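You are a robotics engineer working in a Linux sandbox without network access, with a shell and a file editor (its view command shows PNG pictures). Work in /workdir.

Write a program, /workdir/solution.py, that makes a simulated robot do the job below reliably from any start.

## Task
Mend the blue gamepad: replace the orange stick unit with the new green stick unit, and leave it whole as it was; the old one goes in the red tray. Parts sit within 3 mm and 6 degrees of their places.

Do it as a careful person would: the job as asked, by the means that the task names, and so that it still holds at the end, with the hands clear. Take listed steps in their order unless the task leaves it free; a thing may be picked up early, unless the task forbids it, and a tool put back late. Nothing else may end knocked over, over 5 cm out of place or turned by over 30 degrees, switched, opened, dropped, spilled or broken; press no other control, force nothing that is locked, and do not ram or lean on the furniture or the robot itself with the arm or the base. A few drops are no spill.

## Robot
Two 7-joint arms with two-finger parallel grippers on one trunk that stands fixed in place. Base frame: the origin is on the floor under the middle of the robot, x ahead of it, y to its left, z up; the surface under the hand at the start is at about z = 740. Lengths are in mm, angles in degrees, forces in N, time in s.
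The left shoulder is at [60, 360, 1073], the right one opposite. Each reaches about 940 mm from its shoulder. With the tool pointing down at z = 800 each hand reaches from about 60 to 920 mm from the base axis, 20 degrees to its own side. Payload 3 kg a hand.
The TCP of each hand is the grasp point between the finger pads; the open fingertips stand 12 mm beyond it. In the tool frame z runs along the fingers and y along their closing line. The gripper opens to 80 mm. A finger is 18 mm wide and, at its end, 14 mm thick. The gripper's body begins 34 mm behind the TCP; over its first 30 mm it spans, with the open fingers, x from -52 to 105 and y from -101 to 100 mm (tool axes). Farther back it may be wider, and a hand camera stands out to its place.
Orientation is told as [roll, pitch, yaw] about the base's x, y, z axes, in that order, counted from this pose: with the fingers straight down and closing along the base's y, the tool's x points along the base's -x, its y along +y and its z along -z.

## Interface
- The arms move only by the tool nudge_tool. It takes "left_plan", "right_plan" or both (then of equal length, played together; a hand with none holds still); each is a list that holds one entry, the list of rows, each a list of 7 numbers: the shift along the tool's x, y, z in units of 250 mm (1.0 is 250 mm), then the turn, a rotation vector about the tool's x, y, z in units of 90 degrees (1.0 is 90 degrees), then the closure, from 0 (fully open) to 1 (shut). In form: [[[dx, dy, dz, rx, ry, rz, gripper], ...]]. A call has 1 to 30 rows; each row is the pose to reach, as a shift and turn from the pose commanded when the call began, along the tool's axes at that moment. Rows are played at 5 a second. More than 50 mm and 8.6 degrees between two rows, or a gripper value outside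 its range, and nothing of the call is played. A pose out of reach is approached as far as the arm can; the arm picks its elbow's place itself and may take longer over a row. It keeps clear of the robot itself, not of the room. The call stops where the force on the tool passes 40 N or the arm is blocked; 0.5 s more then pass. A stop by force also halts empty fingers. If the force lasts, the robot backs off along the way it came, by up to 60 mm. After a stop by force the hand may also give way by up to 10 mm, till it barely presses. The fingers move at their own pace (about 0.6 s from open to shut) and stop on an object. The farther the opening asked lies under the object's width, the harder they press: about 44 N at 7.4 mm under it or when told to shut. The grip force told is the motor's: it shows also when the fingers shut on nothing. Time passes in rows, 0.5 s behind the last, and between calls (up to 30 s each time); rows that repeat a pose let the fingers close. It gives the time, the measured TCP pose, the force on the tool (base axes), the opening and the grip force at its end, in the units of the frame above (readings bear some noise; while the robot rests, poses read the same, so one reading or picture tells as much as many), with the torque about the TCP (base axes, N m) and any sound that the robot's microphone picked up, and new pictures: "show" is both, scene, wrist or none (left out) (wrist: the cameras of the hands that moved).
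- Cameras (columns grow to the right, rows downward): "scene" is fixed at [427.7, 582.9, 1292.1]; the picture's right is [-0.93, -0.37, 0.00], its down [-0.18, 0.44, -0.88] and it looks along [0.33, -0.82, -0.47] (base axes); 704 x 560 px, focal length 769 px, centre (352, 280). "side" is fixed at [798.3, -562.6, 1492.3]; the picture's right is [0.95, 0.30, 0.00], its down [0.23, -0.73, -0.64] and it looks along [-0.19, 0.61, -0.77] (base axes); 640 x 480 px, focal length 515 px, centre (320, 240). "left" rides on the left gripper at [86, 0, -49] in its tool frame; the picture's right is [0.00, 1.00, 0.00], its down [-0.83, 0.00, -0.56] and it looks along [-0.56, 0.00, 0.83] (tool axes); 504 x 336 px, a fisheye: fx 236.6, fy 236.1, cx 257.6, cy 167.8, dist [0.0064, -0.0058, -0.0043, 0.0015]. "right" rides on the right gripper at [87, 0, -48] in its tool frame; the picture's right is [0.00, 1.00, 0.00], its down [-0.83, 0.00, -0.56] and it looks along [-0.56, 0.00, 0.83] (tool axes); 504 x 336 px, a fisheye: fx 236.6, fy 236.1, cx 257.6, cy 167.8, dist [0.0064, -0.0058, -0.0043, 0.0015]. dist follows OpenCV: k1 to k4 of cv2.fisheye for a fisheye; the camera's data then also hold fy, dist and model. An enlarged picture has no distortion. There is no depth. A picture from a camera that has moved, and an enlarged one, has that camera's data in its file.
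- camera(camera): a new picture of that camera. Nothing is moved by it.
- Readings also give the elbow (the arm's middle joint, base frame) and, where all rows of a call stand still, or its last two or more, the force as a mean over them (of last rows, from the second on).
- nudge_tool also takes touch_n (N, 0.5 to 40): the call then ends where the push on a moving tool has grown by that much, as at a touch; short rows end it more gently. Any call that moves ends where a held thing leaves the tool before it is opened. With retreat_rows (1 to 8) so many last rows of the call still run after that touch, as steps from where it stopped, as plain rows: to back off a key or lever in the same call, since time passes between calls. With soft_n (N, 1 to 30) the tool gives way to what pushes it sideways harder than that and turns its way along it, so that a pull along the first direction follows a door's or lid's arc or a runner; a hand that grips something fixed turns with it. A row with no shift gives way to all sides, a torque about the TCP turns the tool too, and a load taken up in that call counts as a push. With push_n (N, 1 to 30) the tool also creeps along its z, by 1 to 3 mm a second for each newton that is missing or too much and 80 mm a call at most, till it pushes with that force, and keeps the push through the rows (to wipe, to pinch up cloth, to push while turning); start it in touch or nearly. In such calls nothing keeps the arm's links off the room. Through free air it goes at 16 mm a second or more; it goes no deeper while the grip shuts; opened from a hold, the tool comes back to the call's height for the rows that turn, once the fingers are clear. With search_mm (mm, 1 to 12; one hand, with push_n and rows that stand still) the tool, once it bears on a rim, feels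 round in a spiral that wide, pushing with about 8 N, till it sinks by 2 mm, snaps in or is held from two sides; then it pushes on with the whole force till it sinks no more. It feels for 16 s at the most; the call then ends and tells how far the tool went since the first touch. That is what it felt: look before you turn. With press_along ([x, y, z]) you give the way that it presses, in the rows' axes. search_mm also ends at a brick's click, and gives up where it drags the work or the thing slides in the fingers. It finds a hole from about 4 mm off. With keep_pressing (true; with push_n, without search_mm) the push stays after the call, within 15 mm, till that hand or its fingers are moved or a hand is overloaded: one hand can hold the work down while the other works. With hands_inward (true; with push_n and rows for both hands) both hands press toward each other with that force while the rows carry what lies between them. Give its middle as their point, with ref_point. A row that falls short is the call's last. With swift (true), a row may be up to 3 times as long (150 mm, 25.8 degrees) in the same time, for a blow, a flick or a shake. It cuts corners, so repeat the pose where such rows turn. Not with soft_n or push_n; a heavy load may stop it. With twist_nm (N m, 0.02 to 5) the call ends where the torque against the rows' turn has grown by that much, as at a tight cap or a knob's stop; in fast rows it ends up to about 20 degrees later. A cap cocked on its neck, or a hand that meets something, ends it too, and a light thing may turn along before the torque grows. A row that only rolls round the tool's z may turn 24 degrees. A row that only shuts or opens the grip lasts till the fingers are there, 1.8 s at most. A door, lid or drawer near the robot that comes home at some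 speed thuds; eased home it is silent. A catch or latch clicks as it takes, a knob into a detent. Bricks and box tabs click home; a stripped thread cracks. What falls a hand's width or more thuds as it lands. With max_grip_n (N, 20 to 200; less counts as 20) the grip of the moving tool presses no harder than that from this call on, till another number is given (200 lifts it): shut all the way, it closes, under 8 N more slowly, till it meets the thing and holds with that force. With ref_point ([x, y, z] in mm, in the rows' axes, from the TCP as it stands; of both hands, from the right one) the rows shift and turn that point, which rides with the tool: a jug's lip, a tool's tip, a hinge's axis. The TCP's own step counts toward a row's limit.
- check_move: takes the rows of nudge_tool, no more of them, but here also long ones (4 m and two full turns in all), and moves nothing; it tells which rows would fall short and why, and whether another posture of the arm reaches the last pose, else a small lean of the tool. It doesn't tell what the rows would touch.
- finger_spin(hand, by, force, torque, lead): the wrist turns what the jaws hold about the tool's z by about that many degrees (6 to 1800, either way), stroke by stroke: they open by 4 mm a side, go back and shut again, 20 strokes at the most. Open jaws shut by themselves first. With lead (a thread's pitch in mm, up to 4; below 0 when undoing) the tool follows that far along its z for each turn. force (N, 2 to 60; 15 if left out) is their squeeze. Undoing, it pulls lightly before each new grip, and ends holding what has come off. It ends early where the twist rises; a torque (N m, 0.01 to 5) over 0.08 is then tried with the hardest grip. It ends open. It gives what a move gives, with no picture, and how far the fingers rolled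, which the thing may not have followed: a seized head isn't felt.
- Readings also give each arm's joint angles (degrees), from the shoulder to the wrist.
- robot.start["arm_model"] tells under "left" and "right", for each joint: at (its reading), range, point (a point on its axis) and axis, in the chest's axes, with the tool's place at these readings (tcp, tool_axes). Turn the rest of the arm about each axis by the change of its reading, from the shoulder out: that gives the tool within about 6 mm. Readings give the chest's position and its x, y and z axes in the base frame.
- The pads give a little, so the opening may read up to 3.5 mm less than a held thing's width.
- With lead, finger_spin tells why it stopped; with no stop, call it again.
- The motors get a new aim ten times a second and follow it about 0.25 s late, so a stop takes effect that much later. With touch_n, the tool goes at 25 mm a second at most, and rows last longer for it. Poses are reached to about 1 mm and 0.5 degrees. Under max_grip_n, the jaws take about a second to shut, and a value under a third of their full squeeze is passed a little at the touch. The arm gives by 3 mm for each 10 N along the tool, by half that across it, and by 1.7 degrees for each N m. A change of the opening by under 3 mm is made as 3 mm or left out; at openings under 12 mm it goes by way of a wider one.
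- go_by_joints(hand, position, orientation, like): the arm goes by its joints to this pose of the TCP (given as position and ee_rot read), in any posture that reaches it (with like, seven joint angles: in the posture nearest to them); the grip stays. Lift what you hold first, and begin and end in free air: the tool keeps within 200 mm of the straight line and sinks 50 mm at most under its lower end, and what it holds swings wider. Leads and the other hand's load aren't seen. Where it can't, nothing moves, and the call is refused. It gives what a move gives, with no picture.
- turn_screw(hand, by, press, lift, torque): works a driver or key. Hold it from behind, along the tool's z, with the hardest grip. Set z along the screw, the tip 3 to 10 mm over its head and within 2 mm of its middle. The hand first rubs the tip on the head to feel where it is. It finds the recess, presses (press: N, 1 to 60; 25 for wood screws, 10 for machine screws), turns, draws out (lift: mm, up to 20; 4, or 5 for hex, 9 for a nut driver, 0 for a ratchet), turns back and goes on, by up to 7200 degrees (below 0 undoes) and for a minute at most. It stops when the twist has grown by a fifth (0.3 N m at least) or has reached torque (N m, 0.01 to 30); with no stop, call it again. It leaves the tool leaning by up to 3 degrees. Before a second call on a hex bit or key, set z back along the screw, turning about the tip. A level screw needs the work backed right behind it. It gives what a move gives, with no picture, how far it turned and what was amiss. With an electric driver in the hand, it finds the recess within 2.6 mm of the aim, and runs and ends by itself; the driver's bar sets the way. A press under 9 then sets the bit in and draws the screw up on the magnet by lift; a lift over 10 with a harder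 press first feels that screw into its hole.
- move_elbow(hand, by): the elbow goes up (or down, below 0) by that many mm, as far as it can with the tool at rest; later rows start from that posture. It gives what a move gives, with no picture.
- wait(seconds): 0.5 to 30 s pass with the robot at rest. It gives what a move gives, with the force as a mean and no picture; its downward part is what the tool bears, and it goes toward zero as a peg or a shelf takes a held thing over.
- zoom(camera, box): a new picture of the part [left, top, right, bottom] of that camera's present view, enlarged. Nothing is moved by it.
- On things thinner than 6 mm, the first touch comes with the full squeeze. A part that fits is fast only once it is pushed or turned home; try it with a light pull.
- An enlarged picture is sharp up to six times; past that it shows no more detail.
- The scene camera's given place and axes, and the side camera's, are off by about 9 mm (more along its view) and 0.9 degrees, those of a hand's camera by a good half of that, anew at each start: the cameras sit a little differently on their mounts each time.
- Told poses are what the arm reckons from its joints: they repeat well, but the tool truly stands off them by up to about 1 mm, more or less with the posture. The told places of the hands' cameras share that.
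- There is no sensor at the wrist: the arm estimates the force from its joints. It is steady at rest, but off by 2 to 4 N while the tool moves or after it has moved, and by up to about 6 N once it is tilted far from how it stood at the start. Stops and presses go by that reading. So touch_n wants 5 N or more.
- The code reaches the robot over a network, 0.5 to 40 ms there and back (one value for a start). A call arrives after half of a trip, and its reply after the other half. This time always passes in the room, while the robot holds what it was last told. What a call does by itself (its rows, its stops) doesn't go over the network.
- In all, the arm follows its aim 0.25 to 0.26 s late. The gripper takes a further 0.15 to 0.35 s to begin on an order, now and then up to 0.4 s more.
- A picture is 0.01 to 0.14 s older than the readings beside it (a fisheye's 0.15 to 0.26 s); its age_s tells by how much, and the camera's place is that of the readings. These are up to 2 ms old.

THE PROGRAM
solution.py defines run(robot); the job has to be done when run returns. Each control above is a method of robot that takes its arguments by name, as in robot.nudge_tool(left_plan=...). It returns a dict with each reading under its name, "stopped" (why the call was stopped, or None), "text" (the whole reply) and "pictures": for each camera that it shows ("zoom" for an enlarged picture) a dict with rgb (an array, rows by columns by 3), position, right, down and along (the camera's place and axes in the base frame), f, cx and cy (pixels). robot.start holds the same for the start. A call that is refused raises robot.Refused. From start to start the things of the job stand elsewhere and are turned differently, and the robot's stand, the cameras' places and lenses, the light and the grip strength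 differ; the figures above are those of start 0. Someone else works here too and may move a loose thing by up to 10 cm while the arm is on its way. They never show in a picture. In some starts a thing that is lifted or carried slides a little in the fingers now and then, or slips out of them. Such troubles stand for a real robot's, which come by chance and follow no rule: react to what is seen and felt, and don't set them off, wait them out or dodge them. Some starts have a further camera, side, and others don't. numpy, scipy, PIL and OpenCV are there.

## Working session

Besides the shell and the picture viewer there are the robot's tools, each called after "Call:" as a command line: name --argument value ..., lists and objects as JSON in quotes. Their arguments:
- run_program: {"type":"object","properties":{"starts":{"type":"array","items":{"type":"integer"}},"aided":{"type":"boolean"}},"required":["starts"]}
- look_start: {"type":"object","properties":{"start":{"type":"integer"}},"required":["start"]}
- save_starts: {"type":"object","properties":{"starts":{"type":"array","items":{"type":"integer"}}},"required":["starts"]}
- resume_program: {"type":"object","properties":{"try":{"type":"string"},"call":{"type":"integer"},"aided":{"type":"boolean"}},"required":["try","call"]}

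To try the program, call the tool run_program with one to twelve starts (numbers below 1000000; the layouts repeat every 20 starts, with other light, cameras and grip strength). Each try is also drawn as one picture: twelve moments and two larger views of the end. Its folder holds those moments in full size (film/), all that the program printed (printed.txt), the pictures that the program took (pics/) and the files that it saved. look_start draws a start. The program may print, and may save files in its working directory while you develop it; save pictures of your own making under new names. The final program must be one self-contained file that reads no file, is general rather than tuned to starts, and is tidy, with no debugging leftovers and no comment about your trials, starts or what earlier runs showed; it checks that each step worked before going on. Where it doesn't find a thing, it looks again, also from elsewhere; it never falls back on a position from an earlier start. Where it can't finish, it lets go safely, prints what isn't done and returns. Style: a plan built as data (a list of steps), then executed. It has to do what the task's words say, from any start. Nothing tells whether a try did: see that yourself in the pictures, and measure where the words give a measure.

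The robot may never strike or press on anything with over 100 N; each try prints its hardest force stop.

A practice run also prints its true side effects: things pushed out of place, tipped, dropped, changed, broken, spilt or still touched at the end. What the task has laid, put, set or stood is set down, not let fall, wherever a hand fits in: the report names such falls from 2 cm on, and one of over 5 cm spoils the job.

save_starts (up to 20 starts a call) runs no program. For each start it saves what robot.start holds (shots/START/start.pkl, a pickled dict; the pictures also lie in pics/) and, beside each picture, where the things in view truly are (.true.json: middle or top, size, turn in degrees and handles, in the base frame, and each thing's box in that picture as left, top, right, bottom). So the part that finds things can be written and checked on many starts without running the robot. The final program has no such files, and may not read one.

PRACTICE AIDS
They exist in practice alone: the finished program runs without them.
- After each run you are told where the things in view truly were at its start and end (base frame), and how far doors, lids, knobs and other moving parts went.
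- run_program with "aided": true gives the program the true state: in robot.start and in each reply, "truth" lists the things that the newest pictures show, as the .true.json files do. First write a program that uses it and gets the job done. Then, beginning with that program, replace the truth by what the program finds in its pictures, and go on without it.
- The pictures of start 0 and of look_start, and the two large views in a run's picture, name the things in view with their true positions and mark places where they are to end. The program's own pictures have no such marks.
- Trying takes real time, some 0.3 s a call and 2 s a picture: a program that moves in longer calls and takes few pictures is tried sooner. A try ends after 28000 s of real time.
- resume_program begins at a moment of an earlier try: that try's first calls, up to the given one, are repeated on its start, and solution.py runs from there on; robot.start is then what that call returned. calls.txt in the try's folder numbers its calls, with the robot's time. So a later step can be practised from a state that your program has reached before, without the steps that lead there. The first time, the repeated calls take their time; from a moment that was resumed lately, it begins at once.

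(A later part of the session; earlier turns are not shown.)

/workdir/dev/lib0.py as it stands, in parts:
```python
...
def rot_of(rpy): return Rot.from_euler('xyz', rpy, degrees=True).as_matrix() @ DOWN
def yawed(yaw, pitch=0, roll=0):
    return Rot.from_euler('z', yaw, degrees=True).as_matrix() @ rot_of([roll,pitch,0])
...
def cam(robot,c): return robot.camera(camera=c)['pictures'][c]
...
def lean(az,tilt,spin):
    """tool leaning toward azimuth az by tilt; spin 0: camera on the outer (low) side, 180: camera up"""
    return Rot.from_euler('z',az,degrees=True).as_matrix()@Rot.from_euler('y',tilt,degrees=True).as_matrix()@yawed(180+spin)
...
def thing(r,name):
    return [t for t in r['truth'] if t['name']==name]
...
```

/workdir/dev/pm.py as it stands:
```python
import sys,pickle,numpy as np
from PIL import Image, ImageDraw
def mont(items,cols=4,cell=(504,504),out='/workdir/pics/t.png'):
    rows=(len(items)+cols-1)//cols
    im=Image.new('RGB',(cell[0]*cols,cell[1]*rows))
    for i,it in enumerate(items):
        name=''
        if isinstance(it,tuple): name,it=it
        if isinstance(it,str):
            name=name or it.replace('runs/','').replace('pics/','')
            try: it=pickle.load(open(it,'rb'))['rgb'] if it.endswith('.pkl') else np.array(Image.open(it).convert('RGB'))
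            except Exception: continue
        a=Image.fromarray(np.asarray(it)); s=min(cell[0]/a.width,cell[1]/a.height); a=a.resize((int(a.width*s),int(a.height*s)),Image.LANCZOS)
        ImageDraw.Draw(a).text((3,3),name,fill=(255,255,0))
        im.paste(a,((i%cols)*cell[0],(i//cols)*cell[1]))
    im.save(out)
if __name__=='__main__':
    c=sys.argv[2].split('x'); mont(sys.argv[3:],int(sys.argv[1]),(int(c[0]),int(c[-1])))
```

View /workdir/pics/t.png

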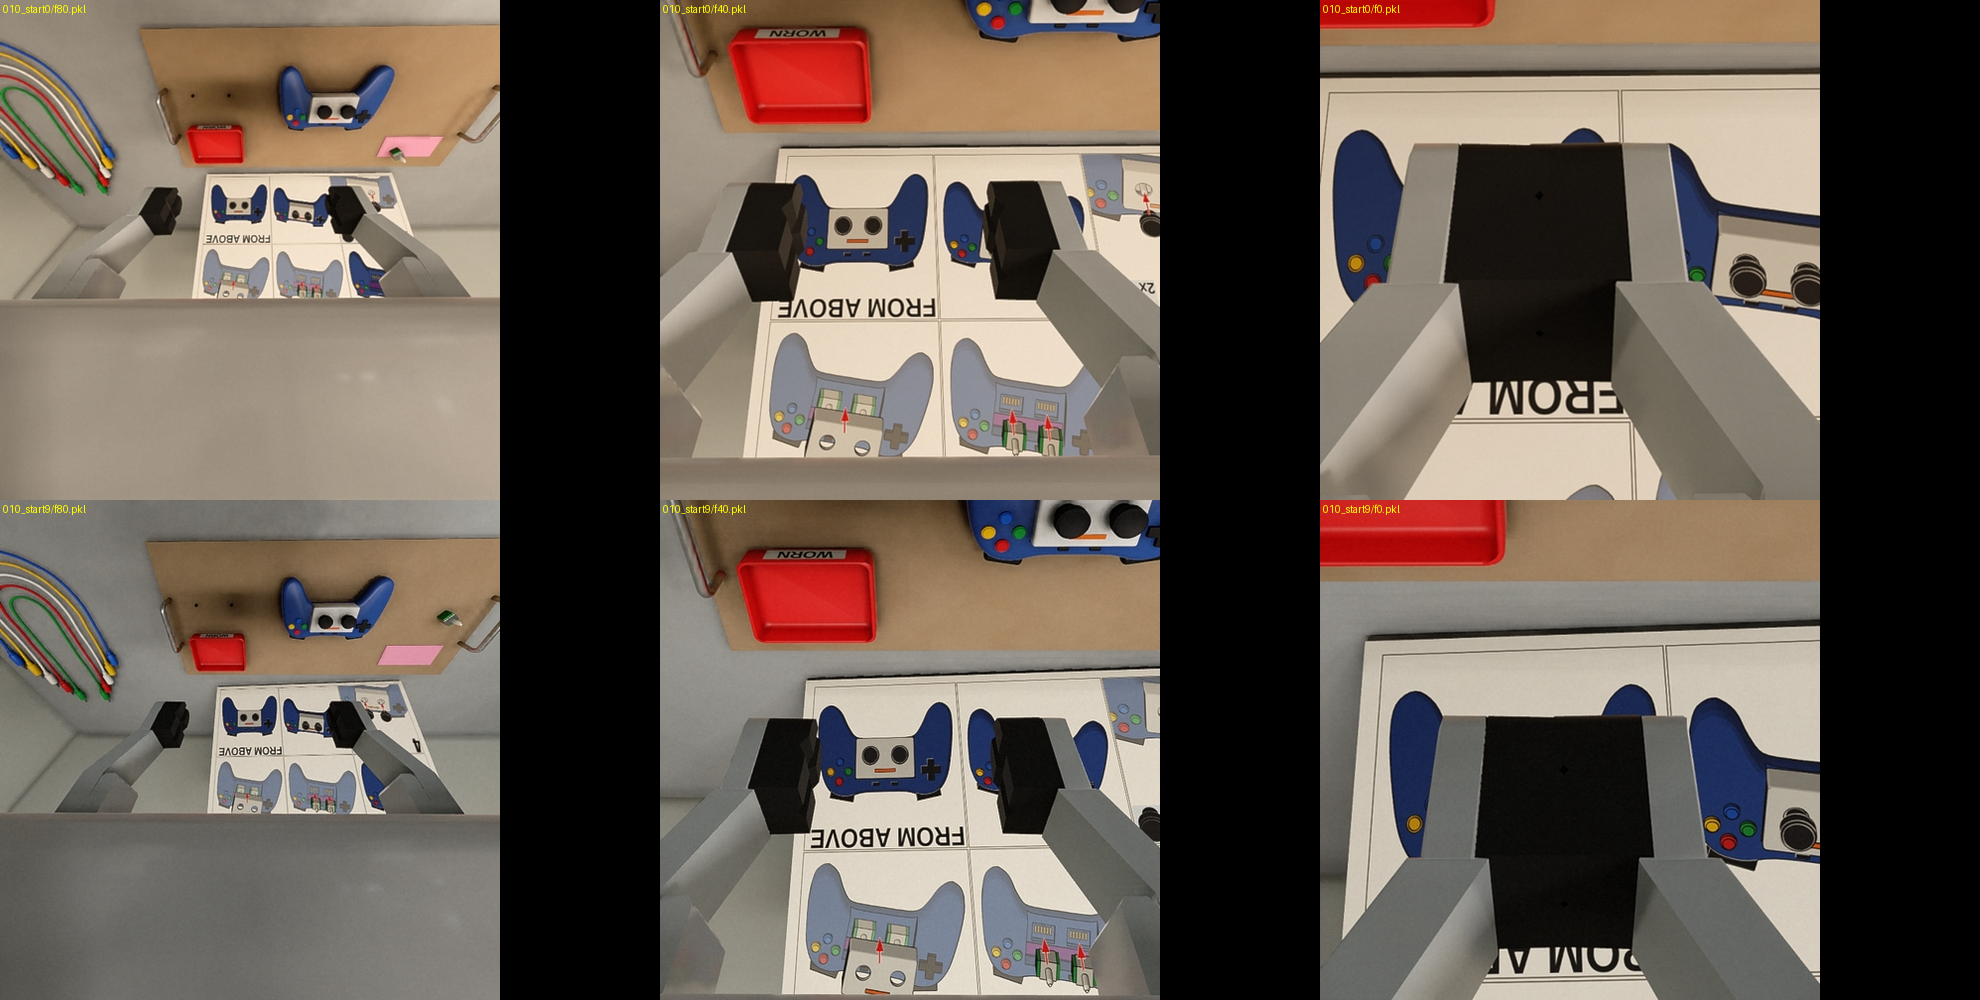

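```bash
mkdir -p /workdir/src; cd /workdir; cat > src/p1_geometry.py <<'EOF'
import cv2
import numpy as np
from scipy.ndimage import map_coordinates
from scipy.spatial import ConvexHull
from scipy.spatial.transform import Rotation

UP = np.array([0.0, 0.0, 1.0])
DOWNWARD = np.diag([-1.0, 1.0, -1.0])


# ---------------------------------------------------------------- geometry

def turn(vector):
    """The rotation matrix of a rotation vector in degrees."""
    return Rotation.from_rotvec(np.array(vector, float), degrees=True).as_matrix()


def turn_vector(matrix):
    return Rotation.from_matrix(matrix).as_rotvec(degrees=True)


def wrap(angle, period=360.0):
    return (angle + period / 2) % period - period / 2


class Pose:
    """A place p and axes R; `pose @ x` carries a pose or points into the outer frame."""

    def __init__(self, p=(0, 0, 0), R=np.eye(3)):
        self.p, self.R = np.array(p, float), np.array(R, float)

    def __matmul__(self, other):
        if isinstance(other, Pose):
            return Pose(self.p + self.R @ other.p, self.R @ other.R)
        return self.p + np.asarray(other, float) @ self.R.T

    def inverse(self):
        return Pose(-self.R.T @ self.p, self.R.T)

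    def shifted(self, by):
        return Pose(self.p + by, self.R)

    def nudged(self, step):
        """Shifted by step[:3] and turned by step[3:], both in the outer frame's axes."""
        return Pose(self.p + step[:3], turn(step[3:]) @ self.R)

    @property
    def yaw(self):
        return np.degrees(np.arctan2(self.R[1, 0] - self.R[0, 1], self.R[0, 0] + self.R[1, 1]))

    @property
    def tilt(self):
        return np.degrees(np.arccos(np.clip(self.R[2, 2], -1, 1)))


def upright(p, yaw=0.0):
    return Pose(p, turn(yaw * UP))


class Solid:
    """A convex piece of a thing. Its outline stands out in `tint`; without one it only hides."""

    def __init__(self, points, tint=None):
        self.points, self.tint = np.array(points, float), tint
        self.planes = np.unique(ConvexHull(self.points).equations.round(6), axis=0)

    def entry(self, origin, rays):
        """How far along each ray it is first met; infinite where the ray misses it."""
        gap = -(self.planes[:, :3] @ origin + self.planes[:, 3])
        rate = rays @ self.planes[:, :3].T
        along = gap / np.where(np.abs(rate) < 1e-9, 1e-9, rate)
        near = np.where(rate <= -1e-9, along, 0).max(axis=1)
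        far = np.where(rate > -1e-9, along, np.inf).min(axis=1)
        return np.where(near < far, near, np.inf)


def block(xs, ys, zs, tint=None):
    return Solid([(x, y, z) for x in xs for y in ys for z in zs], tint)


def lathed(x, y, profile, tint=None):
    """A round, upright solid from (radius, height) pairs."""
    angles = np.linspace(0, 2 * np.pi, 28, endpoint=False)
    return Solid([(x + r * np.cos(a), y + r * np.sin(a), z) for r, z in profile for a in angles], tint)

EOF
cat > src/p2_vision.py <<'EOF'

# ---------------------------------------------------------------- pictures

TINTS = {
    'not blue': lambda r, g, b: np.maximum(r, g) - b,
    'blue': lambda r, g, b: b - r,
    'dark': lambda r, g, b: -np.maximum(np.maximum(r, g), b),
    'white': lambda r, g, b: np.minimum(np.minimum(r, g), b),
    'green': lambda r, g, b: g - r,
    'orange': lambda r, g, b: r - g,
}


class Camera:
    """Where a camera truly sits, as a correction to its told place."""

    def __init__(self):
        self.pose = Pose()
        self.leeway = np.array([5, 5, 5, 1, 1, 1.0])


class View:
    """One picture, with the pose and the shape of the hand that took it."""

    def __init__(self, picture, camera, tool=None, hand=()):
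        self.rgb = np.asarray(picture['rgb'], np.float32)
        axes = np.array([picture['right'], picture['down'], picture['along']], float).T
        self.told = Pose(picture['position'], Rotation.from_matrix(axes).as_matrix())
        self.camera, self.tool, self.hand = camera, tool, list(hand)
        self.focal = np.array([picture['f'], picture.get('fy', picture['f'])], float)
        self.centre = np.array([picture['cx'], picture['cy']], float) - 0.5
        self.bend = [*picture['dist'][::-1], 1] if picture.get('model') == 'fisheye' else None
        self.tinted = {}

    @property
    def eye(self):
        return self.told @ self.camera.pose

    def project(self, points):
        eye = self.eye
        q = (np.asarray(points, float) - eye.p) @ eye.R
        if self.bend is None:
            return self.centre + self.focal * q[..., :2] / np.maximum(q[..., 2:], 1.0)
        radius = np.maximum(np.hypot(q[..., 0], q[..., 1]), 1e-9)
        angle = np.arctan2(radius, q[..., 2])
        scale = angle * np.polyval(self.bend, angle ** 2) / radius
        return self.centre + self.focal * q[..., :2] * scale[..., None]

    def rays(self, pixels):
        q = (np.asarray(pixels, float) - self.centre) / self.focal
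        depth = np.ones_like(q[..., :1])
        if self.bend is not None:
            angle = radius = np.maximum(np.linalg.norm(q, axis=-1, keepdims=True), 1e-9)
            for _ in range(4):
                angle = radius / np.polyval(self.bend, angle ** 2)
            q, depth = q * np.sin(angle) / radius, np.cos(angle)
        rays = np.concatenate([q, depth], -1) @ self.eye.R.T
        return rays / np.linalg.norm(rays, axis=-1, keepdims=True)

    def on_level(self, pixels, z):
        rays, origin = self.rays(pixels), self.eye.p
        return origin + rays * (z - origin[2]) / rays[..., 2:]

    def pixels_per_mm(self, point):
        return self.focal[0] / max((point - self.eye.p) @ self.eye.R[:, 2], 30.0)

    def holds(self, pixels, margin=0):
        return ((pixels >= margin) & (pixels <= np.array(self.rgb.shape[1::-1]) - 1 - margin)).all(-1)

    def tint(self, name, blur=1.0):
        if (name, blur) not in self.tinted:
            plain = TINTS[name](*np.moveaxis(self.rgb, -1, 0))
            self.tinted[name, blur] = cv2.GaussianBlur(plain, (0, 0), blur)
        return self.tinted[name, blur]

    def sample(self, name, pixels, blur=1.0):
        return map_coordinates(self.tint(name, blur), [pixels[..., 1], pixels[..., 0]], order=1, mode='nearest')


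# ---------------------------------------------------------------- fitting shapes to pictures

class Body:
    """A shape at a pose: in the base frame or, if `held`, in the tool's. A fit may shift and
    turn it by about `leeway` (mm and degrees in that frame's axes; 0 keeps it fixed)."""

    def __init__(self, solids, pose, leeway=(0,) * 6, held=False):
        self.solids, self.pose, self.held = solids, pose, held
        self.leeway = np.array(leeway, float)
        self.match = self.seen = 0.0

    def placed(self, view):
        return view.tool @ self.pose if self.held else self.pose


class Outline:
    """Points on those rims of a body that a view should show, and the edges found near them."""

    def __init__(self, view, body, others=()):
        self.view, self.body = view, body
        pose = body.placed(view)
        self.scale = view.pixels_per_mm(pose.p)
        rims = [self.rim(solid, pose) for solid in body.solids if solid.tint]
        self.points, self.normals, self.tints = (np.concatenate(part) for part in zip(*rims))
        self.pixels = view.project(pose @ self.points)
        self.keep(view.holds(self.pixels, 3))
        self.keep(~self.hidden(pose, [body, *view.hand, *others]))
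        self.edges, self.weights = self.pixels, np.zeros(len(self.pixels))

    def rim(self, solid, pose):
        pixels = self.view.project(pose @ solid.points)
        start = cv2.convexHull(pixels.astype(np.float32), returnPoints=False).ravel()
        end = np.roll(start, -1)
        sides = pixels[end] - pixels[start]
        lengths = np.maximum(np.linalg.norm(sides, axis=1), 1e-6)
        marks = np.r_[0, np.cumsum(lengths)]
        count = int(np.clip(marks[-1] / max(2.0, 0.8 * self.scale), 8, 240))
        at = (np.arange(count) + 0.5) * marks[-1] / count
        side = np.searchsorted(marks, at) - 1
        share = ((at - marks[side]) / lengths[side])[:, None]
        points = solid.points[start[side]] * (1 - share) + solid.points[end[side]] * share
        normals = (sides[:, ::-1] * [1, -1] / lengths[:, None])[side]
        return points, normals, np.full(count, solid.tint, 'U12')

    def keep(self, chosen):
        self.points, self.normals = self.points[chosen], self.normals[chosen]
        self.tints, self.pixels = self.tints[chosen], self.pixels[chosen]

    def hidden(self, pose, bodies):
        """Which points lie behind a solid, or in front of one of their own tint."""
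        origin = self.view.eye.p
        distance = np.linalg.norm(pose @ self.points - origin, axis=1)
        rays = self.view.rays(self.pixels + self.normals * max(1.0, 0.6 * self.scale))
        lost = np.zeros(len(rays), bool)
        for body in set(bodies):
            inward = body.placed(self.view).inverse()
            for solid in body.solids:
                entry = solid.entry(inward @ origin, rays @ inward.R.T)
                lost |= (entry < distance - 1.5) | (np.isfinite(entry) & (self.tints == solid.tint))
        return lost

    def steps(self, shifts, width):
        """The fall of the tint across each point (rows) when moved by each of the shifts."""
        falls = np.zeros(shifts.shape[:2])
        for tint in set(self.tints):
            mine = self.tints == tint
            at = self.pixels[mine, None] + shifts[mine]
            across = self.normals[mine, None] * width
            falls[mine] = self.view.sample(tint, at - across, width) - self.view.sample(tint, at + across, width)
        return falls

    def slide(self, slack):
        """Moves the whole outline by up to `slack` mm to where it fits best; gives its score."""
        if len(self.pixels) < 6:
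            return 0.0
        pace = max(1.0, round(max(0.5, slack / 16) * self.scale))
        line = np.arange(-round(slack * self.scale / pace), round(slack * self.scale / pace) + 1) * pace
        shifts = np.stack(np.meshgrid(line, line), -1).reshape(-1, 2)
        falls = self.steps(np.broadcast_to(shifts, (len(self.pixels), *shifts.shape)), pace)
        scores = np.tanh(falls / 15).mean(axis=0)
        self.pixels = self.pixels + shifts[scores.argmax()]
        return scores.max()

    def find_edges(self, reach):
        """Looks across each point, `reach` mm either way, for a near and strong edge."""
        span = max(2.0, reach * self.scale)
        line = np.arange(-np.ceil(span * 2) - 1, np.ceil(span * 2) + 2) / 2
        falls = self.steps(self.normals[:, None] * line[:, None], 1.0)
        middle = falls[:, 1:-1]
        peaks = np.where((middle >= falls[:, :-2]) & (middle > falls[:, 2:]), np.maximum(middle, 0), 0)
        best = (peaks * np.exp(-(line[1:-1] / span) ** 2)).argmax(axis=1)
        rows = np.arange(len(best))
        before, top, after = (falls[rows, best + k] for k in range(3))
        fine = 0.25 * (before - after) / np.minimum(before - 2 * top + after, -1e-6)
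        self.edges = self.pixels + self.normals * (line[best + 1] + np.clip(fine, -0.25, 0.25))[:, None]
        self.weights = np.clip((peaks[rows, best] - 2) / 8, 0, 1)

    def misses(self):
        """How far (mm) each point stands off its edge."""
        pixels = self.view.project(self.body.placed(self.view) @ self.points)
        return ((pixels - self.edges) * self.normals).sum(axis=1) / self.scale


def settle(outlines, movers, origins, softness):
    """Robust least squares on the poses of the movers, each tied to its origin by its leeway."""
    free = [(mover, axis) for mover in movers for axis in np.flatnonzero(mover.leeway)]
    weights = np.concatenate([outline.weights for outline in outlines])
    ties = np.array([mover.leeway[axis] ** -2 for mover, axis in free])
    for _ in range(3):
        misses = np.concatenate([outline.misses() for outline in outlines])
        slopes, strain = [], []
        for mover, axis in free:
            pose, origin = mover.pose, origins[mover]
            mover.pose = pose.nudged(np.eye(6)[axis] * 0.01)
            slopes.append((np.concatenate([outline.misses() for outline in outlines]) - misses) / 0.01)
            mover.pose = pose
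            strain.append(np.r_[pose.p - origin.p, turn_vector(pose.R @ origin.R.T)][axis])
        slopes = np.array(slopes)
        trust = weights / (1 + (misses / softness) ** 2) ** 2 / 0.4 ** 2
        step = -np.linalg.solve((slopes * trust) @ slopes.T + np.diag(ties), slopes @ (trust * misses) + ties * strain)
        for (mover, axis), amount in zip(free, step):
            mover.pose = mover.pose.nudged(np.eye(6)[axis] * amount)


def fit(sights, others=(), slack=0.0, camera=None):
    """Fits bodies (and the camera's mount, if given) to pictures; sights are (view, body) pairs.
    Each body is left with `match`, the share of its outline that lies on edges, and `seen`."""
    bodies = list(dict.fromkeys(body for _, body in sights))
    movers = bodies + ([camera] if camera else [])
    origins = {mover: mover.pose for mover in movers}
    for round_number, reach in enumerate((1.6, 1.6, 1.0, 0.6)):
        outlines = [Outline(view, body, others) for view, body in sights]
        for outline in outlines:
            if slack and round_number == 0:
                outline.slide(slack)
            outline.find_edges(reach)
        if any(mover.leeway.any() for mover in movers):
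            settle(outlines, movers, origins, reach / 2 + (slack if round_number == 0 else 0))
    for body in bodies:
        hits = [(np.abs(o.misses()) < max(0.45, 0.8 / o.scale)) & (o.weights > 0.1) for o in outlines if o.body is body]
        body.seen = sum(map(len, hits))
        body.match = sum(map(np.sum, hits)) / max(body.seen, 20)
    return outlines

EOF
cat > dev/core.py <<'EOF'
import glob,os
for _f in sorted(glob.glob('/workdir/src/p[1-4]_*.py')): exec(compile(open(_f).read(),_f,'exec'))
import pickle,sys
sys.path.insert(0,'/workdir/dev')
from pm import mont
TOLD={}
def load(path,camera,side='right',opening=80,mount=None):
    pic=pickle.load(open(path,'rb'))
    v=View(pic,camera)
    if 'tool' in pic: v.tool=Pose(*pic['tool']); opening=pic['opening']
    else: v.tool=v.told@(mount or told_mount(side)).inverse()
    v.hand=hand_bodies(opening); v.pic=pic
    return v
def told_mount(side):
    a=np.radians(34.14); R=np.array([[0,1,0],[-np.cos(a),0,-np.sin(a)],[-np.sin(a),0,np.cos(a)]]).T
    return Pose([86.6,0,-48.6],R)
def draw(view,outlines,k=2,crop=None,gain=1.0):
    im=cv2.resize(np.clip(view.rgb*gain,0,255).astype(np.uint8),None,fx=k,fy=k,interpolation=cv2.INTER_CUBIC)
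    allp=[]
    for o in outlines:
        if o.view is not view or not len(o.points): continue
        px=view.project(o.body.placed(view)@o.points); m=o.misses(); allp.append(px)
        for p,mm,w in zip(px,m,o.weights):
            c=(0,255,0) if abs(mm)<.45 and w>.1 else (255,0,255) if w>.1 else (255,255,0)
            q=((p+.5)*k-.5)*16
            cv2.circle(im,(int(q[0]),int(q[1])),14,c,-1,cv2.LINE_AA,4)
    if crop and allp:
        p=np.concatenate(allp); lo=np.maximum((p.min(0)-crop)*k,0).astype(int); hi=((p.max(0)+crop)*k).astype(int)
        im=im[lo[1]:hi[1],lo[0]:hi[0]]
    return im
EOF
python3 - <<'EOF'
import pickle,numpy as np,sys
sys.path.insert(0,'/workdir/dev')
from lib0 import rot_of
for s in range(0,20,3):
    d=pickle.load(open(f'/workdir/shots/{s}/start.pkl','rb'))
    for side in('left','right'):
        p=d['pictures'][side]; R=rot_of(d[side+'_ee_rot']); t=np.array(d[side+'_position'])
        print(s,side,(R.T@(p['position']-t)).round(2),(R.T@p['along']).round(4),(R.T@p['right']).round(4),p['f'],p['cx'],p['cy'],p['rgb'].shape)
for s in range(20):
    import json,glob
    th={}
    for f in glob.glob(f'/workdir/shots/{s}/pics/*.true.json'):
        for t in json.load(open(f))['things']: th[t['name']]=t
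    b=th['brown work board']['centre']; g=th['green stick unit']
    print(s,b[:2],'green u,v',g['centre'][0]-b[0]+21,g['centre'][1]-b[1],g['yaw'],g['tilt'],g['foot_top_z'],'leaf',th['blue gamepad leaflet']['centre'][0]-b[0]+21,th['blue gamepad leaflet']['centre'][1]-b[1],th['blue gamepad leaflet'].get('yaw'))
EOF
```

```text
0 left [ 85.6   0.2 -49.1] [-0.5615  0.0012  0.8275] [-3.0e-04  1.0e+00 -1.6e-03] 236.6 257.6 167.8 (336, 504, 3)
0 right [ 86.3   0.5 -48.6] [-5.618e-01  6.000e-04  8.273e-01] [-3.e-04  1.e+00 -9.e-04] 236.6 257.6 167.8 (336, 504, 3)
3 left [ 85.4   0.4 -49.1] [-0.562   0.0021  0.8271] [ 6.0e-04  1.0e+00 -2.1e-03] 236.6 257.6 167.8 (336, 504, 3)
3 right [ 85.7   0.4 -48.7] [-0.5618  0.0013  0.8273] [ 7.0e-04  1.0e+00 -1.1e-03] 236.6 257.6 167.8 (336, 504, 3)
6 left [ 86.6  -0.3 -49.1] [-5.622e-01 -1.000e-04  8.271e-01] [-8.e-04  1.e+00 -5.e-04] 236.6 257.6 167.8 (336, 504, 3)
6 right [ 86.3  -0.4 -49. ] [-0.5622  0.      0.8271] [-7.e-04  1.e+00 -5.e-04] 236.6 257.6 167.8 (336, 504, 3)
9 left [ 85.61   0.55 -49.35] [-5.610e-01 -4.000e-04  8.279e-01] [-0.e+00  1.e+00  5.e-04] 236.6 257.6 167.8 (336, 504, 3)
9 right [ 85.7   0.3 -48.6] [-5.622e-01 -1.000e-04  8.270e-01] [-5.e-04  1.e+00 -1.e-04] 236.6 257.6 167.8 (336, 504, 3)
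12 left [ 85.6   0.1 -49. ] [-5.630e-01  1.000e-04  8.265e-01] [5.e-04 1.e+00 2.e-04] 236.6 257.6 167.8 (336, 504, 3)
12 right [ 8.58e+01  5.00e-02 -4.88e+01] [-5.627e-01 -4.000e-04  8.268e-01] [-4.e-04  1.e+00  1.e-04] 236.6 257.6 167.8 (336, 504, 3)
15 left [ 85.6   0.5 -49.2] [-5.612e-01  7.000e-04  8.277e-01] [1.3e-03 1.0e+00 2.0e-04] 236.6 257.6 167.8 (336, 504, 3)
15 right [ 85.2    0.21 -49.  ] [-5.607e-01 -1.000e-04  8.280e-01] [2.e-04 1.e+00 3.e-04] 236.6 257.6 167.8 (336, 504, 3)
18 left [ 85.    0.3 -49.4] [-5.623e-01 -1.000e-04  8.269e-01] [2.e-04 1.e+00 3.e-04] 236.6 257.6 167.8 (336, 504, 3)
18 right [ 85.6  -0.2 -49.1] [-5.619e-01  1.000e-04  8.272e-01] [4.e-04 1.e+00 1.e-04] 236.6 257.6 167.8 (336, 504, 3)
0 [700.0, -50.0] green u,v 108.0 162.0 38.0 0 [748.0, 779.0] leaf 268.0 -24.0 -90.0Traceback (most recent call last):
  File "<stdin>", line 15, in <module>
KeyError: 'blue gamepad leaflet'
```

```bash
cd /workdir; python3 - <<'EOF'
import pickle,numpy as np,sys,json,glob,re
sys.path.insert(0,'/workdir/dev')
from lib0 import rot_of
for s in range(20):
    th={}
    for f in glob.glob(f'/workdir/shots/{s}/pics/*.true.json'):
        for t in json.load(open(f))['things']: th[t['name']]=t
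    b=th['brown work board']['centre']; g=th['green stick unit']; l=[t for n,t in th.items() if 'leaf' in n][0]
    print(s,b[:2],'green u,v',g['centre'][0]-b[0]+21,g['centre'][1]-b[1],g['yaw'],g['tilt'],g['foot_top_z'],'leaf',l['name'],l['centre'][0]-b[0]+21,l['centre'][1]-b[1],l.get('yaw'),l['size'])
for s in (0,9):
    L=[l for l in open(f'runs/010_start{s}/printed.txt') if l.startswith('right')]
    for name,l in zip(['f80','f40','f0',None,'c0','c1','c2','c3','c4','c5'],L):
        if not name: continue
        m=re.search(r'at \[(.*?)\] \[(.*?)\]',l); t=np.array(m[1].split(),float); R=rot_of([float(x) for x in m[2].split(',')])
        p=pickle.load(open(f'runs/010_start{s}/{name}.pkl','rb'))
        print(s,name,(R.T@(p['position']-t)).round(2),(R.T@p['along']).round(4))
EOF
```

```text
0 [700.0, -50.0] green u,v 108.0 162.0 38.0 0 [748.0, 779.0] leaf blue gamepad leaflet 268.0 -24.0 -90.0 [420.0, 193.0, 265.0]Traceback (most recent call last):
  File "<stdin>", line 8, in <module>
IndexError: list index out of range
```

```bash
cd /workdir; python3 - <<'EOF'
import pickle,numpy as np,sys,json,glob,re
sys.path.insert(0,'/workdir/dev')
from lib0 import rot_of
for s in range(20):
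    th={}
    for f in glob.glob(f'/workdir/shots/{s}/pics/*.true.json'):
        for t in json.load(open(f))['things']: th[t['name']]=t
    b=th['brown work board']['centre']; g=th['green stick unit']; l=[t for n,t in th.items() if t['size'][0]>300 and 'board' not in n]
    print(s,b[:2],'green',g['centre'][0]-b[0]+21,g['centre'][1]-b[1],g['yaw'],g['tilt'],g['foot_top_z'][0],[(l['name'][-16:],l['centre'][0]-b[0]+21,l['centre'][1]-b[1],l.get('yaw'),l['size'][1]) for l in l])
for s in (0,9):
    L=[l for l in open(f'runs/010_start{s}/printed.txt') if l.startswith('right')]
    for name,l in zip(['f80','f40','f0',None,'c0','c1','c2','c3','c4','c5'],L):
        if not name: continue
        m=re.search(r'at \[(.*?)\] \[(.*?)\]',l); t=np.array(m[1].split(),float); R=rot_of([float(x) for x in m[2].split(',')])
        p=pickle.load(open(f'runs/010_start{s}/{name}.pkl','rb'))
        print(s,name,(R.T@(p['position']-t)).round(2),(R.T@p['along']).round(4))
EOF
```

```text
Traceback (most recent call last):
  File "<stdin>", line 8, in <module>
KeyError: 'size'
```

```bash
cd /workdir; python3 - <<'EOF'
import pickle,numpy as np,sys,json,glob,re
sys.path.insert(0,'/workdir/dev')
from lib0 import rot_of
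for s in range(20):
    th={}
    for f in glob.glob(f'/workdir/shots/{s}/pics/*.true.json'):
        for t in json.load(open(f))['things']: th[t['name']]=t
    b=th['brown work board']['centre']; g=th['green stick unit']; l=[t for n,t in th.items() if t.get('size',[0])[0]>300 and 'board' not in n]
    print(s,b[:2],'green',g['centre'][0]-b[0]+21,g['centre'][1]-b[1],g['yaw'],g['tilt'],g['foot_top_z'][0],[(l['name'][-16:],l['centre'][0]-b[0]+21,l['centre'][1]-b[1],l.get('yaw'),l['size'][1]) for l in l])
for s in (0,9):
    L=[l for l in open(f'runs/010_start{s}/printed.txt') if l.startswith('right')]
    for name,l in zip(['f80','f40','f0',None,'c0','c1','c2','c3','c4','c5'],L):
        if not name: continue
        m=re.search(r'at \[(.*?)\] \[(.*?)\]',l); t=np.array(m[1].split(),float); R=rot_of([float(x) for x in m[2].split(',')])
        p=pickle.load(open(f'runs/010_start{s}/{name}.pkl','rb'))
        print(s,name,(R.T@(p['position']-t)).round(2),(R.T@p['along']).round(4))
EOF
```

```text
0 [700.0, -50.0] green 108.0 162.0 38.0 0 748.0 [(' gamepad leaflet', 268.0, -24.0, -90.0, 193.0)]
1 [650.0, -150.0] green 143.0 194.0 -173.0 0 746.0 []
2 [700.0, 100.0] green 80.0 -55.0 -22.0 0 746.0 []
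3 [700.0, 0.0] green 125.0 178.0 61.0 8 746.0 []
4 [700.0, -100.0] green 138.0 211.0 168.0 0 746.0 []
5 [650.0, 0.0] green 31.0 113.0 -145.0 0 746.0 []
6 [650.0, 50.0] green 148.0 143.0 45.0 0 746.0 []
7 [650.0, -100.0] green 126.0 205.0 45.0 7 746.0 []
8 [650.0, 50.0] green 69.0 12.0 86.0 0 746.0 [(' gamepad leaflet', 278.0, -25.0, -89.0, 193.0)]
9 [750.0, 50.0] green 10.0 207.0 -125.0 0 746.0 []
10 [700.0, 0.0] green 160.0 188.0 -17.0 23 740.0 []
11 [700.0, 50.0] green 48.0 132.0 -130.0 0 746.0 []
12 [650.0, -100.0] green 93.0 -37.0 -173.0 0 746.0 [(' gamepad leaflet', 275.0, 25.0, -92.0, 193.0)]
13 [650.0, -50.0] green 77.0 82.0 75.0 0 746.0 [(' gamepad leaflet', 267.0, 19.0, -90.0, 193.0)]
14 [650.0, 50.0] green 109.0 11.0 27.0 0 746.0 [(' gamepad leaflet', 272.0, -57.0, -90.0, 193.0)]
15 [650.0, 0.0] green 164.0 99.0 -50.0 16 740.0 [(' gamepad leaflet', 291.0, 64.0, -89.0, 193.0)]
16 [650.0, -50.0] green 58.0 208.0 -64.0 0 746.0 [(' gamepad leaflet', 283.0, 18.0, -92.0, 193.0)]
17 [650.0, 0.0] green 25.0 181.0 15.0 0 746.0 [(' gamepad leaflet', 290.0, 5.0, -92.0, 193.0)]
18 [750.0, -50.0] green 94.0 -17.0 78.0 0 746.0 []
19 [650.0, 0.0] green 29.0 155.0 120.0 0 746.0 []
0 f80 [ 86.59   0.26 -48.45] [-0.5626  0.001   0.8267]
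0 f40 [ 86.58   0.32 -48.25] [-0.5627  0.0012  0.8266]
0 f0 [ 86.58   0.32 -48.35] [-0.5627  0.0011  0.8267]
0 c0 [ 86.88   0.22 -48.15] [-5.623e-01  8.000e-04  8.269e-01]
0 c1 [ 86.72   0.19 -48.27] [-0.5623  0.001   0.8269]
0 c2 [ 86.58   0.19 -48.3 ] [-0.5625  0.0019  0.8267]
0 c3 [ 86.54  -0.36 -48.35] [-5.630e-01  8.000e-04  8.264e-01]
0 c4 [ 87.08  -0.16 -48.15] [-0.5627 -0.0013  0.8266]
0 c5 [ 86.73  -0.11 -48.62] [-0.5636  0.0009  0.8262]
9 f80 [ 85.8    0.21 -48.8 ] [-5.613e-01 -2.000e-04  8.276e-01]
9 f40 [ 85.79   0.11 -48.75] [-5.619e-01  2.000e-04  8.271e-01]
9 f0 [ 85.79   0.11 -48.75] [-5.619e-01  2.000e-04  8.271e-01]
9 c0 [ 85.67   0.26 -48.7 ] [-0.5623 -0.0011  0.8269]
9 c1 [ 8.562e+01 -4.000e-02 -4.872e+01] [-5.618e-01  1.000e-04  8.273e-01]
9 c2 [ 85.55   0.16 -49.05] [-5.612e-01  2.000e-04  8.277e-01]
9 c3 [ 86.    -0.2  -48.75] [-5.627e-01 -3.000e-04  8.266e-01]
9 c4 [ 86.37  -0.7  -49.  ] [-5.631e-01 -2.000e-04  8.264e-01]
9 c5 [ 86.03  -0.68 -48.63] [-5.629e-01  3.000e-04  8.266e-01]
```

```bash
cd /workdir; python3 - <<'EOF'
import pickle,numpy as np,sys,json,glob,re
sys.path.insert(0,'/workdir/dev')
from lib0 import *
np.set_printoptions(suppress=True)
Rs=[yawed(0)]*5+[lean(180,25,0),yawed(45),yawed(135),yawed(180),lean(-90,20,0)]
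for s in (0,9,12):
    L=[l for l in open(f'runs/010_start{s}/printed.txt') if l.startswith('right')]
    for name,l,Rc in zip(['f80','f40','f0',None,'c0','c1','c2','c3','c4','c5'],L,Rs):
        if not name or name=='f40': continue
        m=re.search(r'-> \[(.*?)\] at \[(.*?)\] \[(.*?)\]',l); c=np.array(m[1].split(),float);t=np.array(m[2].split(),float); R=rot_of([float(x) for x in m[3].split(',')])
        p=pickle.load(open(f'runs/010_start{s}/{name}.pkl','rb'))
        print(s,name,'read-cmd',(t-c).round(1),Rot.from_matrix(R@Rc.T).as_rotvec(degrees=True).round(2),'cam-cmd',(Rc.T@(p['position']-c)).round(2),(Rc.T@p['along']).round(4), 'base off', (p['position']-t-R@[86,0,-48.7]).round(2))
EOF
```

```text
0 f80 read-cmd [-0.1  0.3  0.1] [-0.1  0.1 -0.1] cam-cmd [ 86.6   0.8 -48.7] [-0.5612 -0.0014  0.8277] base off [-0.59  0.27 -0.25]
0 f0 read-cmd [-0.1  0.4  0.1] [-0.1  0.1  0. ] cam-cmd [ 86.6   0.8 -48.6] [-0.5613 -0.0003  0.8277] base off [-0.59  0.32 -0.35]
0 c0 read-cmd [ 0.4  0.6 -0.2] [-0.1  0.1  0. ] cam-cmd [ 86.4   0.9 -48.1] [-0.5609 -0.0006  0.8279] base off [-0.89  0.22 -0.55]
0 c1 read-cmd [-0.2 -0.1 -0.3] [-0.09 -0.    0.06] cam-cmd [ 87.03  -0.   -48.09] [-0.5623  0.0011  0.8269] base off [-0.48  0.19 -0.69]
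0 c2 read-cmd [0.2 0.  0.3] [-0.21  0.07 -0.1 ] cam-cmd [ 86.27   0.28 -48.9 ] [-0.5596 -0.0006  0.8287] base off [-0.54 -0.28 -0.4 ]
0 c3 read-cmd [0.6 0.7 0. ] [ 0.07  0.07 -0.1 ] cam-cmd [ 86.55  -1.13 -48.2 ] [-0.5645 -0.0002  0.8254] base off [ 0.64 -0.12 -0.35]
0 c4 read-cmd [-0.3 -0.1 -0.2] [-0.1 -0.1  0.1] cam-cmd [ 86.7  -0.3 -48.1] [-0.5613  0.0011  0.8276] base off [ 1.09  0.17 -0.55]
0 c5 read-cmd [ 0.1 -0.1 -0.3] [-0.1  -0.19 -0.27] cam-cmd [ 86.84   0.3  -48.53] [-0.5621 -0.0048  0.8271] base off [ 0.11 -0.66 -0.32]
9 f80 read-cmd [-0.3  0.   0.3] [-0.1  0.   0. ] cam-cmd [ 86.1   0.3 -49.1] [-0.5613 -0.0016  0.8276] base off [0.2  0.22 0.1 ]
9 f0 read-cmd [-0.5  0.1 -0.1] [-0.1  0.1  0. ] cam-cmd [ 86.2   0.3 -48.8] [-0.5605 -0.0012  0.8281] base off [0.21 0.12 0.05]
9 c0 read-cmd [-0.4 -0.3 -0.9] [-0.1  0.2  0.1] cam-cmd [ 85.9  -0.1 -48.1] [-0.5594 -0.0016  0.8289] base off [0.33 0.26 0.  ]
9 c1 read-cmd [-0.1  0.7 -0.3] [-0.  -0.1 -0.2] cam-cmd [ 85.92   1.   -48.34] [-0.5633 -0.0029  0.8263] base off [ 0.34 -0.04  0.18]
9 c2 read-cmd [ 0.1 -0.1  0.3] [0.14 0.   0.  ] cam-cmd [ 85.63  -0.07 -49.2 ] [-0.5626  0.0016  0.8267] base off [0.21 0.43 0.35]
9 c3 read-cmd [ 0.3  0.2 -0.4] [-0.07 -0.07  0.1 ] cam-cmd [ 85.98  -0.71 -48.5 ] [-0.5613  0.0007  0.8276] base off [0.14 0.14 0.05]
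9 c4 read-cmd [-0.1 -0.6 -0.5] [ 0.  -0.2  0.2] cam-cmd [ 86.1  -0.4 -48.8] [-0.5602  0.0018  0.8284] base off [0.37 0.7  0.3 ]
9 c5 read-cmd [-0.3 -0.4 -0.2] [ 0.1  -0.09 -0.03] cam-cmd [ 86.56  -0.3  -48.42] [-0.5644 -0.0011  0.8256] base off [ 0.68 -0.   -0.08]
12 f80 read-cmd [-0.1  0.2  0. ] [-0.   0.2  0.1] cam-cmd [ 85.9   0.  -49.1] [-0.5605  0.0005  0.8282] base off [ 0.03 -0.05  0.1 ]
12 f0 read-cmd [ 0.   0.3 -0.3] [-0.   0.1  0.1] cam-cmd [ 85.9   0.  -48.8] [-0.5608  0.0007  0.828 ] base off [ 0.01 -0.15  0.25]
12 c0 read-cmd [-0.7 -0.2 -0.4] [0. 0. 0.] cam-cmd [ 86.5  -0.2 -48.4] [-0.5623 -0.0001  0.8269] base off [0.2 0.  0.1]
12 c1 read-cmd [-0.5  0.1 -0.1] [0.09 0.   0.24] cam-cmd [ 86.37  -0.3  -48.55] [-0.5628  0.0025  0.8267] base off [ 0.22  0.03 -0.19]
12 c2 read-cmd [-0.1 -0.4  0.2] [-0.07  0.07  0.1 ] cam-cmd [ 85.91  -0.64 -49.1 ] [-0.5614  0.0008  0.8276] base off [0.44 0.06 0.05]
12 c3 read-cmd [-0.3 -0.4 -0.1] [-0.   -0.14 -0.2 ] cam-cmd [ 85.98   0.57 -49.  ] [-0.5607 -0.0042  0.828 ] base off [0.22 0.22 0.25]
12 c4 read-cmd [ 0.  -0.2  0.1] [0.  0.  0.2] cam-cmd [ 86.7  -0.  -48.9] [-0.5617  0.0016  0.8273] base off [ 0.7 -0.1  0.1]
12 c5 read-cmd [ 0.4 -0.5  0.4] [ 0.    0.28 -0.2 ] cam-cmd [ 86.37  -0.4  -49.53] [-0.5617 -0.0011  0.8274] base off [ 0.26 -0.13  0.25]
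```

```bash
cd /workdir; cat > dev/geo.py <<'EOF'
import sys; sys.path.insert(0,'/workdir/dev')
import glob
for _f in sorted(glob.glob('/workdir/src/p[12]_*.py')): exec(compile(open(_f).read(),_f,'exec'))
import pickle,json
from pm import mont
src=open('/workdir/dev/core.py').read()
exec(src[src.index('def told_mount'):])
np.set_printoptions(suppress=True,precision=2,linewidth=200)
class GO(Outline):
    def __init__(s,view,body,others=()):
        s.src=[]; s._body=body; super().__init__(view,body,others)
    def rim(s,solid,pose):
        pixels=s.view.project(pose@solid.points)
        start=cv2.convexHull(pixels.astype(np.float32),returnPoints=False).ravel(); end=np.roll(start,-1)
        sides=pixels[end]-pixels[start]; lengths=np.maximum(np.linalg.norm(sides,axis=1),1e-6); marks=np.r_[0,np.cumsum(lengths)]
        count=int(np.clip(marks[-1]/max(2.0,0.8*s.scale),8,240)); at=(np.arange(count)+.5)*marks[-1]/count
        side=np.searchsorted(marks,at)-1; share=(at-marks[side])/lengths[side]
        off=0
        for q in s._body.solids:
            if q is solid: break
            off+=len(q.points)
        s.src.append(np.c_[start[side]+off,end[side]+off,share])
        return Outline.rim(s,solid,pose)
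    def keep(s,chosen):
        if isinstance(s.src,list): s.src=np.concatenate(s.src)
        s.src=s.src[chosen]; Outline.keep(s,chosen)
    def repoint(s,solids):
        V=np.concatenate([q.points for q in solids]); i,j,t=s.src[:,0].astype(int),s.src[:,1].astype(int),s.src[:,2:]
        s.points=V[i]*(1-t)+V[j]*t
def geofit(cases,G,names,build,rounds=(1.6,1.2,.8,.6),sig=1.5):
    """cases: list of dict(sights=[(view,body)],movers=[...],origins={}); body.kind -> build(G)[kind]"""
    G0=dict(G)
    for reach in rounds:
        S=build(G); dS=[build({**G,n:G[n]+.01}) for n in names]
        H=np.eye(len(names))/sig**2; g=np.array([(G[n]-G0[n])/sig**2 for n in names]); back=[]; allm=[]
        for c in cases:
            for v,b in c['sights']: b.solids=S[b.kind]
            O=[GO(v,b,c.get('others',())) for v,b in c['sights']]; O=[o for o in O if len(o.points)]
            for o in O: o.find_edges(reach)
            settle(O,c['movers'],c['origins'],reach/2)
            m=np.concatenate([o.misses() for o in O]); w=np.concatenate([o.weights for o in O]); allm.append(m[w>.3])
            tr=w/(1+(m/(reach/2))**2)**2/.4**2
            A=[];ties=[];strain=[]
            for mv in c['movers']:
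                for ax in np.flatnonzero(mv.leeway):
                    p=mv.pose; mv.pose=p.nudged(np.eye(6)[ax]*.01); A.append((np.concatenate([o.misses() for o in O])-m)/.01); mv.pose=p
                    o_=c['origins'][mv]; ties.append(mv.leeway[ax]**-2); strain.append(np.r_[p.p-o_.p,turn_vector(p.R@o_.R.T)][ax])
            B=[]
            for d in dS:
                for o in O: o.repoint(d[o.body.kind])
                B.append((np.concatenate([o.misses() for o in O])-m)/.01)
            for o in O: o.repoint(S[o.body.kind])
            A=np.array(A);B=np.array(B);ties=np.array(ties)
            Haa=(A*tr)@A.T+np.diag(ties); Hab=(A*tr)@B.T; ga=A@(tr*m)+ties*np.array(strain)
            K=np.linalg.solve(Haa,Hab); H+=(B*tr)@B.T-Hab.T@K; g+=B@(tr*m)-K.T@ga
            c['outlines']=O
        st=-np.linalg.solve(H,g)
        for n,s_ in zip(names,st): G[n]+=s_
        m=np.concatenate(allm); print('reach',reach,'mad',np.median(np.abs(m)).round(3),'inl',(np.abs(m)<.3).mean().round(3),'step',np.abs(st).max().round(2))
    sd=np.sqrt(np.diag(np.linalg.inv(H)))
    print(' '.join(f'{n}={G[n]:.2f}'+('?' if e>.2 else '') for n,e in zip(names,sd)))
    return G
EOF
cat > dev/g1.py <<'EOF'
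from geo import *
G=dict(bx=13.7,by=-53,bd=10.3,bd2=10.3,br=4.6,br2=3.6,bz0=26,bz1=27.5,bz2=28.3,dx=13.7,dy=52,dl=11.5,dw=3.8,dz0=26,dz1=29,
 sx=29,sy=10,sl=3.5,sw=1.6,sz0=26,sz1=27.3,cx=22,cy=35,cz=34,cr=1.0,ox=13.6,ol=12,ow=1.7,tx=-3,ty=17.5,tr=10.3,tz0=41.5,tz1=47,tz2=49,tr2=7,nr=5.5,
 px=9,py=10,pz0=-12,pz1=12,p80=40)
def build(G):
    g=type('g',(),G)
    prof=[(g.br,g.bz0),(g.br,g.bz1),(g.br2,g.bz2)]
    pad=[lathed(g.bx+a,g.by+b,prof,'not blue') for a,b in((g.bd,0),(0,g.bd2),(0,-g.bd2))]
    pad+=[block((g.dx-a,g.dx+a),(g.dy-b,g.dy+b),(g.dz0,g.dz1),'not blue') for a,b in((g.dl,g.dw),(g.dw,g.dl))]
    pad+=[block((g.sx-g.sw,g.sx+g.sw),(y-g.sl,y+g.sl),(g.sz0,g.sz1),'not blue') for y in(-g.sy,g.sy)]
    pad+=[Solid([(sx*(g.cx-a),sy*(g.cy-b),z) for sx in(-1,1) for sy in(-1,1) for a,b,z in((g.cr,g.cr,g.cz),(0,g.cr,g.cz-g.cr),(g.cr,0,g.cz-g.cr),(0,g.cr,26),(g.cr,0,26))],'white')]
    pad+=[block((g.ox-g.ow,g.ox+g.ow),(-g.ol,g.ol),(g.cz,g.cz+.1),'orange')]
    for y in(-g.ty,g.ty):
        pad+=[lathed(g.tx,y,[(g.tr,g.tz0),(g.tr,g.tz1),(g.tr2,g.tz2)],'dark'),lathed(g.tx,y,[(g.nr,g.cz),(g.nr,g.tz0)],'dark')]
    out={'pad':pad}
    for o,h in((0,0),(40,20),(80,g.p80)):
        S=[]
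        for s in(-1,1):
            if o: S+=[block((-g.px,g.px),(s*h,s*(h+g.py)),(g.pz0,g.pz1),'dark')]
            S+=[Solid([(x,s*(h+y),z) for x in(-9.5,9.5) for y,z in((7.5,-12),(14,-12),(20,-34),(34,-34))]),block((-9,9),(s*(h+10.5),s*(h+14)),(-12,12))]
        if not o: S+=[block((-g.px,g.px),(-g.py,g.py),(g.pz0,g.pz1),'dark')]
        out[o]=S+[block((-31,31),(-101,101),(-100,-34))]
    return out
def truthC(s):
    for f in glob.glob(f'/workdir/shots/{s%20}/pics/*.true.json'):
        for t in json.load(open(f))['things']:
            if t['name']=='brown work board': return np.array([t['centre'][0]-21,t['centre'][1],746])
def case(s,G,names=('f0','f80','c0','c1','c2','c3','c4','c5')):
    S=build(G); cam=Camera(); pad=Body(S['pad'],upright(truthC(s)),(5,5,5,0,0,3)); pad.kind='pad'
    H={o:Body(S[o],Pose(),held=True) for o in(0,40,80)}
    for o in H: H[o].kind=o
    sights=[]
    for n in names:
        v=View(pickle.load(open(f'/workdir/runs/010_start{s}/{n}.pkl','rb')),cam); v.tool=v.told@told_mount('right').inverse()
        o=int(n[1:]) if n[0]=='f' else 80; v.hand=[H[o]]; v.name=n
        sights.append((v,H[o] if n[0]=='f' else pad))
    org={cam:cam.pose,pad:pad.pose}
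    fit(sights,slack=12,camera=cam); O=fit(sights,slack=2,camera=cam)
    return dict(sights=sights,movers=[cam,pad],origins=org,outlines=O,cam=cam,pad=pad,s=s,H=H)
if __name__=='__main__':
    import time
    cases=[]
    for s in (0,1,2,3,7,9,10,12,15,18):
        t=time.time(); c=case(s,G); cases.append(c)
        print(s,c['cam'].pose.p,turn_vector(c['cam'].pose.R),c['pad'].pose.p-truthC(s),round(c['pad'].pose.yaw,2),round(c['pad'].match,2),round(c['H'][0].match,2),round(c['H'][80].match,2),round(time.time()-t,1))
    G=geofit(cases,G,[n for n in G if n not in('cz','px')],build,rounds=(1.6,1.6,1.2,1.2,.8,.8,.6))
    json.dump(G,open('/workdir/dev/G1.json','w'))
    for c in cases: print(c['s'],c['cam'].pose.p,turn_vector(c['cam'].pose.R),c['pad'].pose.p-truthC(c['s']),round(c['pad'].pose.yaw,2))
    c=cases[0]; mont([draw(v,c['outlines'],3,crop=10,gain=1.3) for v,_ in c['sights'] if v.name in('f0','f80','c0','c1','c3','c4')],3,(660,500))
EOF
python3 dev/g1.py
```

```text
0 [6.96 3.69 7.37] [-1.69 -1.92  1.57] [ 0.28  0.38 -1.34] -1.73 0.5 0.22 0.3 2.0
1 [-1.14 -2.46 -4.34] [-0.49 -0.06  0.67] [0.36 0.72 0.89] -0.14 0.52 0.35 0.22 1.9
2 [ 3.63  0.9  11.29] [-1.21 -1.53  1.43] [-0.28 -0.63  0.21] -2.13 0.5 0.52 0.28 2.0
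3 [-0.23 -5.43  9.63] [-0.81  0.93 -1.38] [0.49 0.41 0.8 ] 1.53 0.43 0.46 0.3 2.1
7 [-5.64  1.88  0.58] [-0.9   0.37  0.77] [-0.22 -0.47  0.59] 0.13 0.48 0.28 0.36 2.1
9 [-0.63 -4.18  1.32] [-0.93 -0.04  0.08] [0.35 0.38 1.61] 0.36 0.38 0.31 0.44 2.0
10 [2.05 3.15 1.61] [-0.36 -0.14  0.62] [ 0.01 -0.11  0.64] -0.49 0.46 0.24 0.28 2.2
12 [-0.9  -2.68  5.69] [-0.71  0.34  0.05] [-0.34  1.55  0.12] 0.57 0.44 0.34 0.41 1.8
15 [-2.38 -2.79  1.84] [-1.4   0.57 -0.27] [0.03 0.81 0.09] 0.36 0.48 0.32 0.4 2.2
18 [ 0.97 -6.67 -1.48] [-1.48  0.64 -0.17] [ 0.65 -0.22  1.18] 0.3 0.43 0.33 0.35 2.2
reach 1.6 mad 0.427 inl 0.384 step 2.42
reach 1.6 mad 0.347 inl 0.447 step 1.55
reach 1.2 mad 0.28 inl 0.525 step 0.84
reach 1.2 mad 0.267 inl 0.545 step 0.32
reach 0.8 mad 0.223 inl 0.608 step 0.46
reach 0.8 mad 0.219 inl 0.617 step 0.22
reach 0.6 mad 0.203 inl 0.64 step 0.19
bx=14.08 by=-54.37 bd=10.57 bd2=10.54 br=4.78 br2=4.02? bz0=26.98 bz1=27.62 bz2=28.24? dx=14.17 dy=54.27 dl=11.29 dw=3.79 dz0=25.69 dz1=28.46 sx=27.89 sy=11.04 sl=3.75 sw=1.54 sz0=25.61 sz1=26.46 cx=22.06 cy=35.01 cr=0.95 ox=13.80 ol=12.07 ow=1.79 tx=-3.07 ty=17.61 tr=10.48 tz0=42.05 tz1=47.84 tz2=48.64 tr2=9.73 nr=7.41 py=8.86 pz0=-14.34? pz1=11.03? p80=41.20
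0 [5.09 6.04 4.74] [-0.81 -1.19  1.85] [ 0.03  0.47 -1.91] -1.74
1 [ 0.67 -1.23 -7.75] [ 0.08 -0.68  1.31] [ 0.37  0.89 -0.07] -0.96
2 [0.96 2.97 9.18] [-0.23 -0.53  0.55] [-0.36 -0.57 -1.07] -0.92
3 [ 3.12 -2.37  5.85] [ 0.06 -0.22 -0.49] [0.51 0.65 1.52] 0.02
7 [-2.81  3.15 -1.82] [-0.23 -0.71  1.01] [ 0.   -0.44 -0.7 ] -0.61
9 [-0.18 -1.89 -1.74] [ 0.26 -0.22  0.12] [ 0.56  0.22 -0.1 ] 0.27
10 [ 1.6   4.45 -1.14] [0.19 0.01 0.24] [-0.11  0.04 -0.09] 0.03
12 [ 1.34 -2.36  3.46] [-0.45 -0.5   0.48] [-0.33  1.73 -0.75] -0.21
15 [ 0.41 -1.77 -1.1 ] [-0.91 -0.44  0.48] [ 0.07  0.83 -0.74] -0.74
18 [ 2.93 -5.12 -4.38] [-0.65 -0.05  0.23] [ 0.85 -0.19 -0.1 ] -0.45
```

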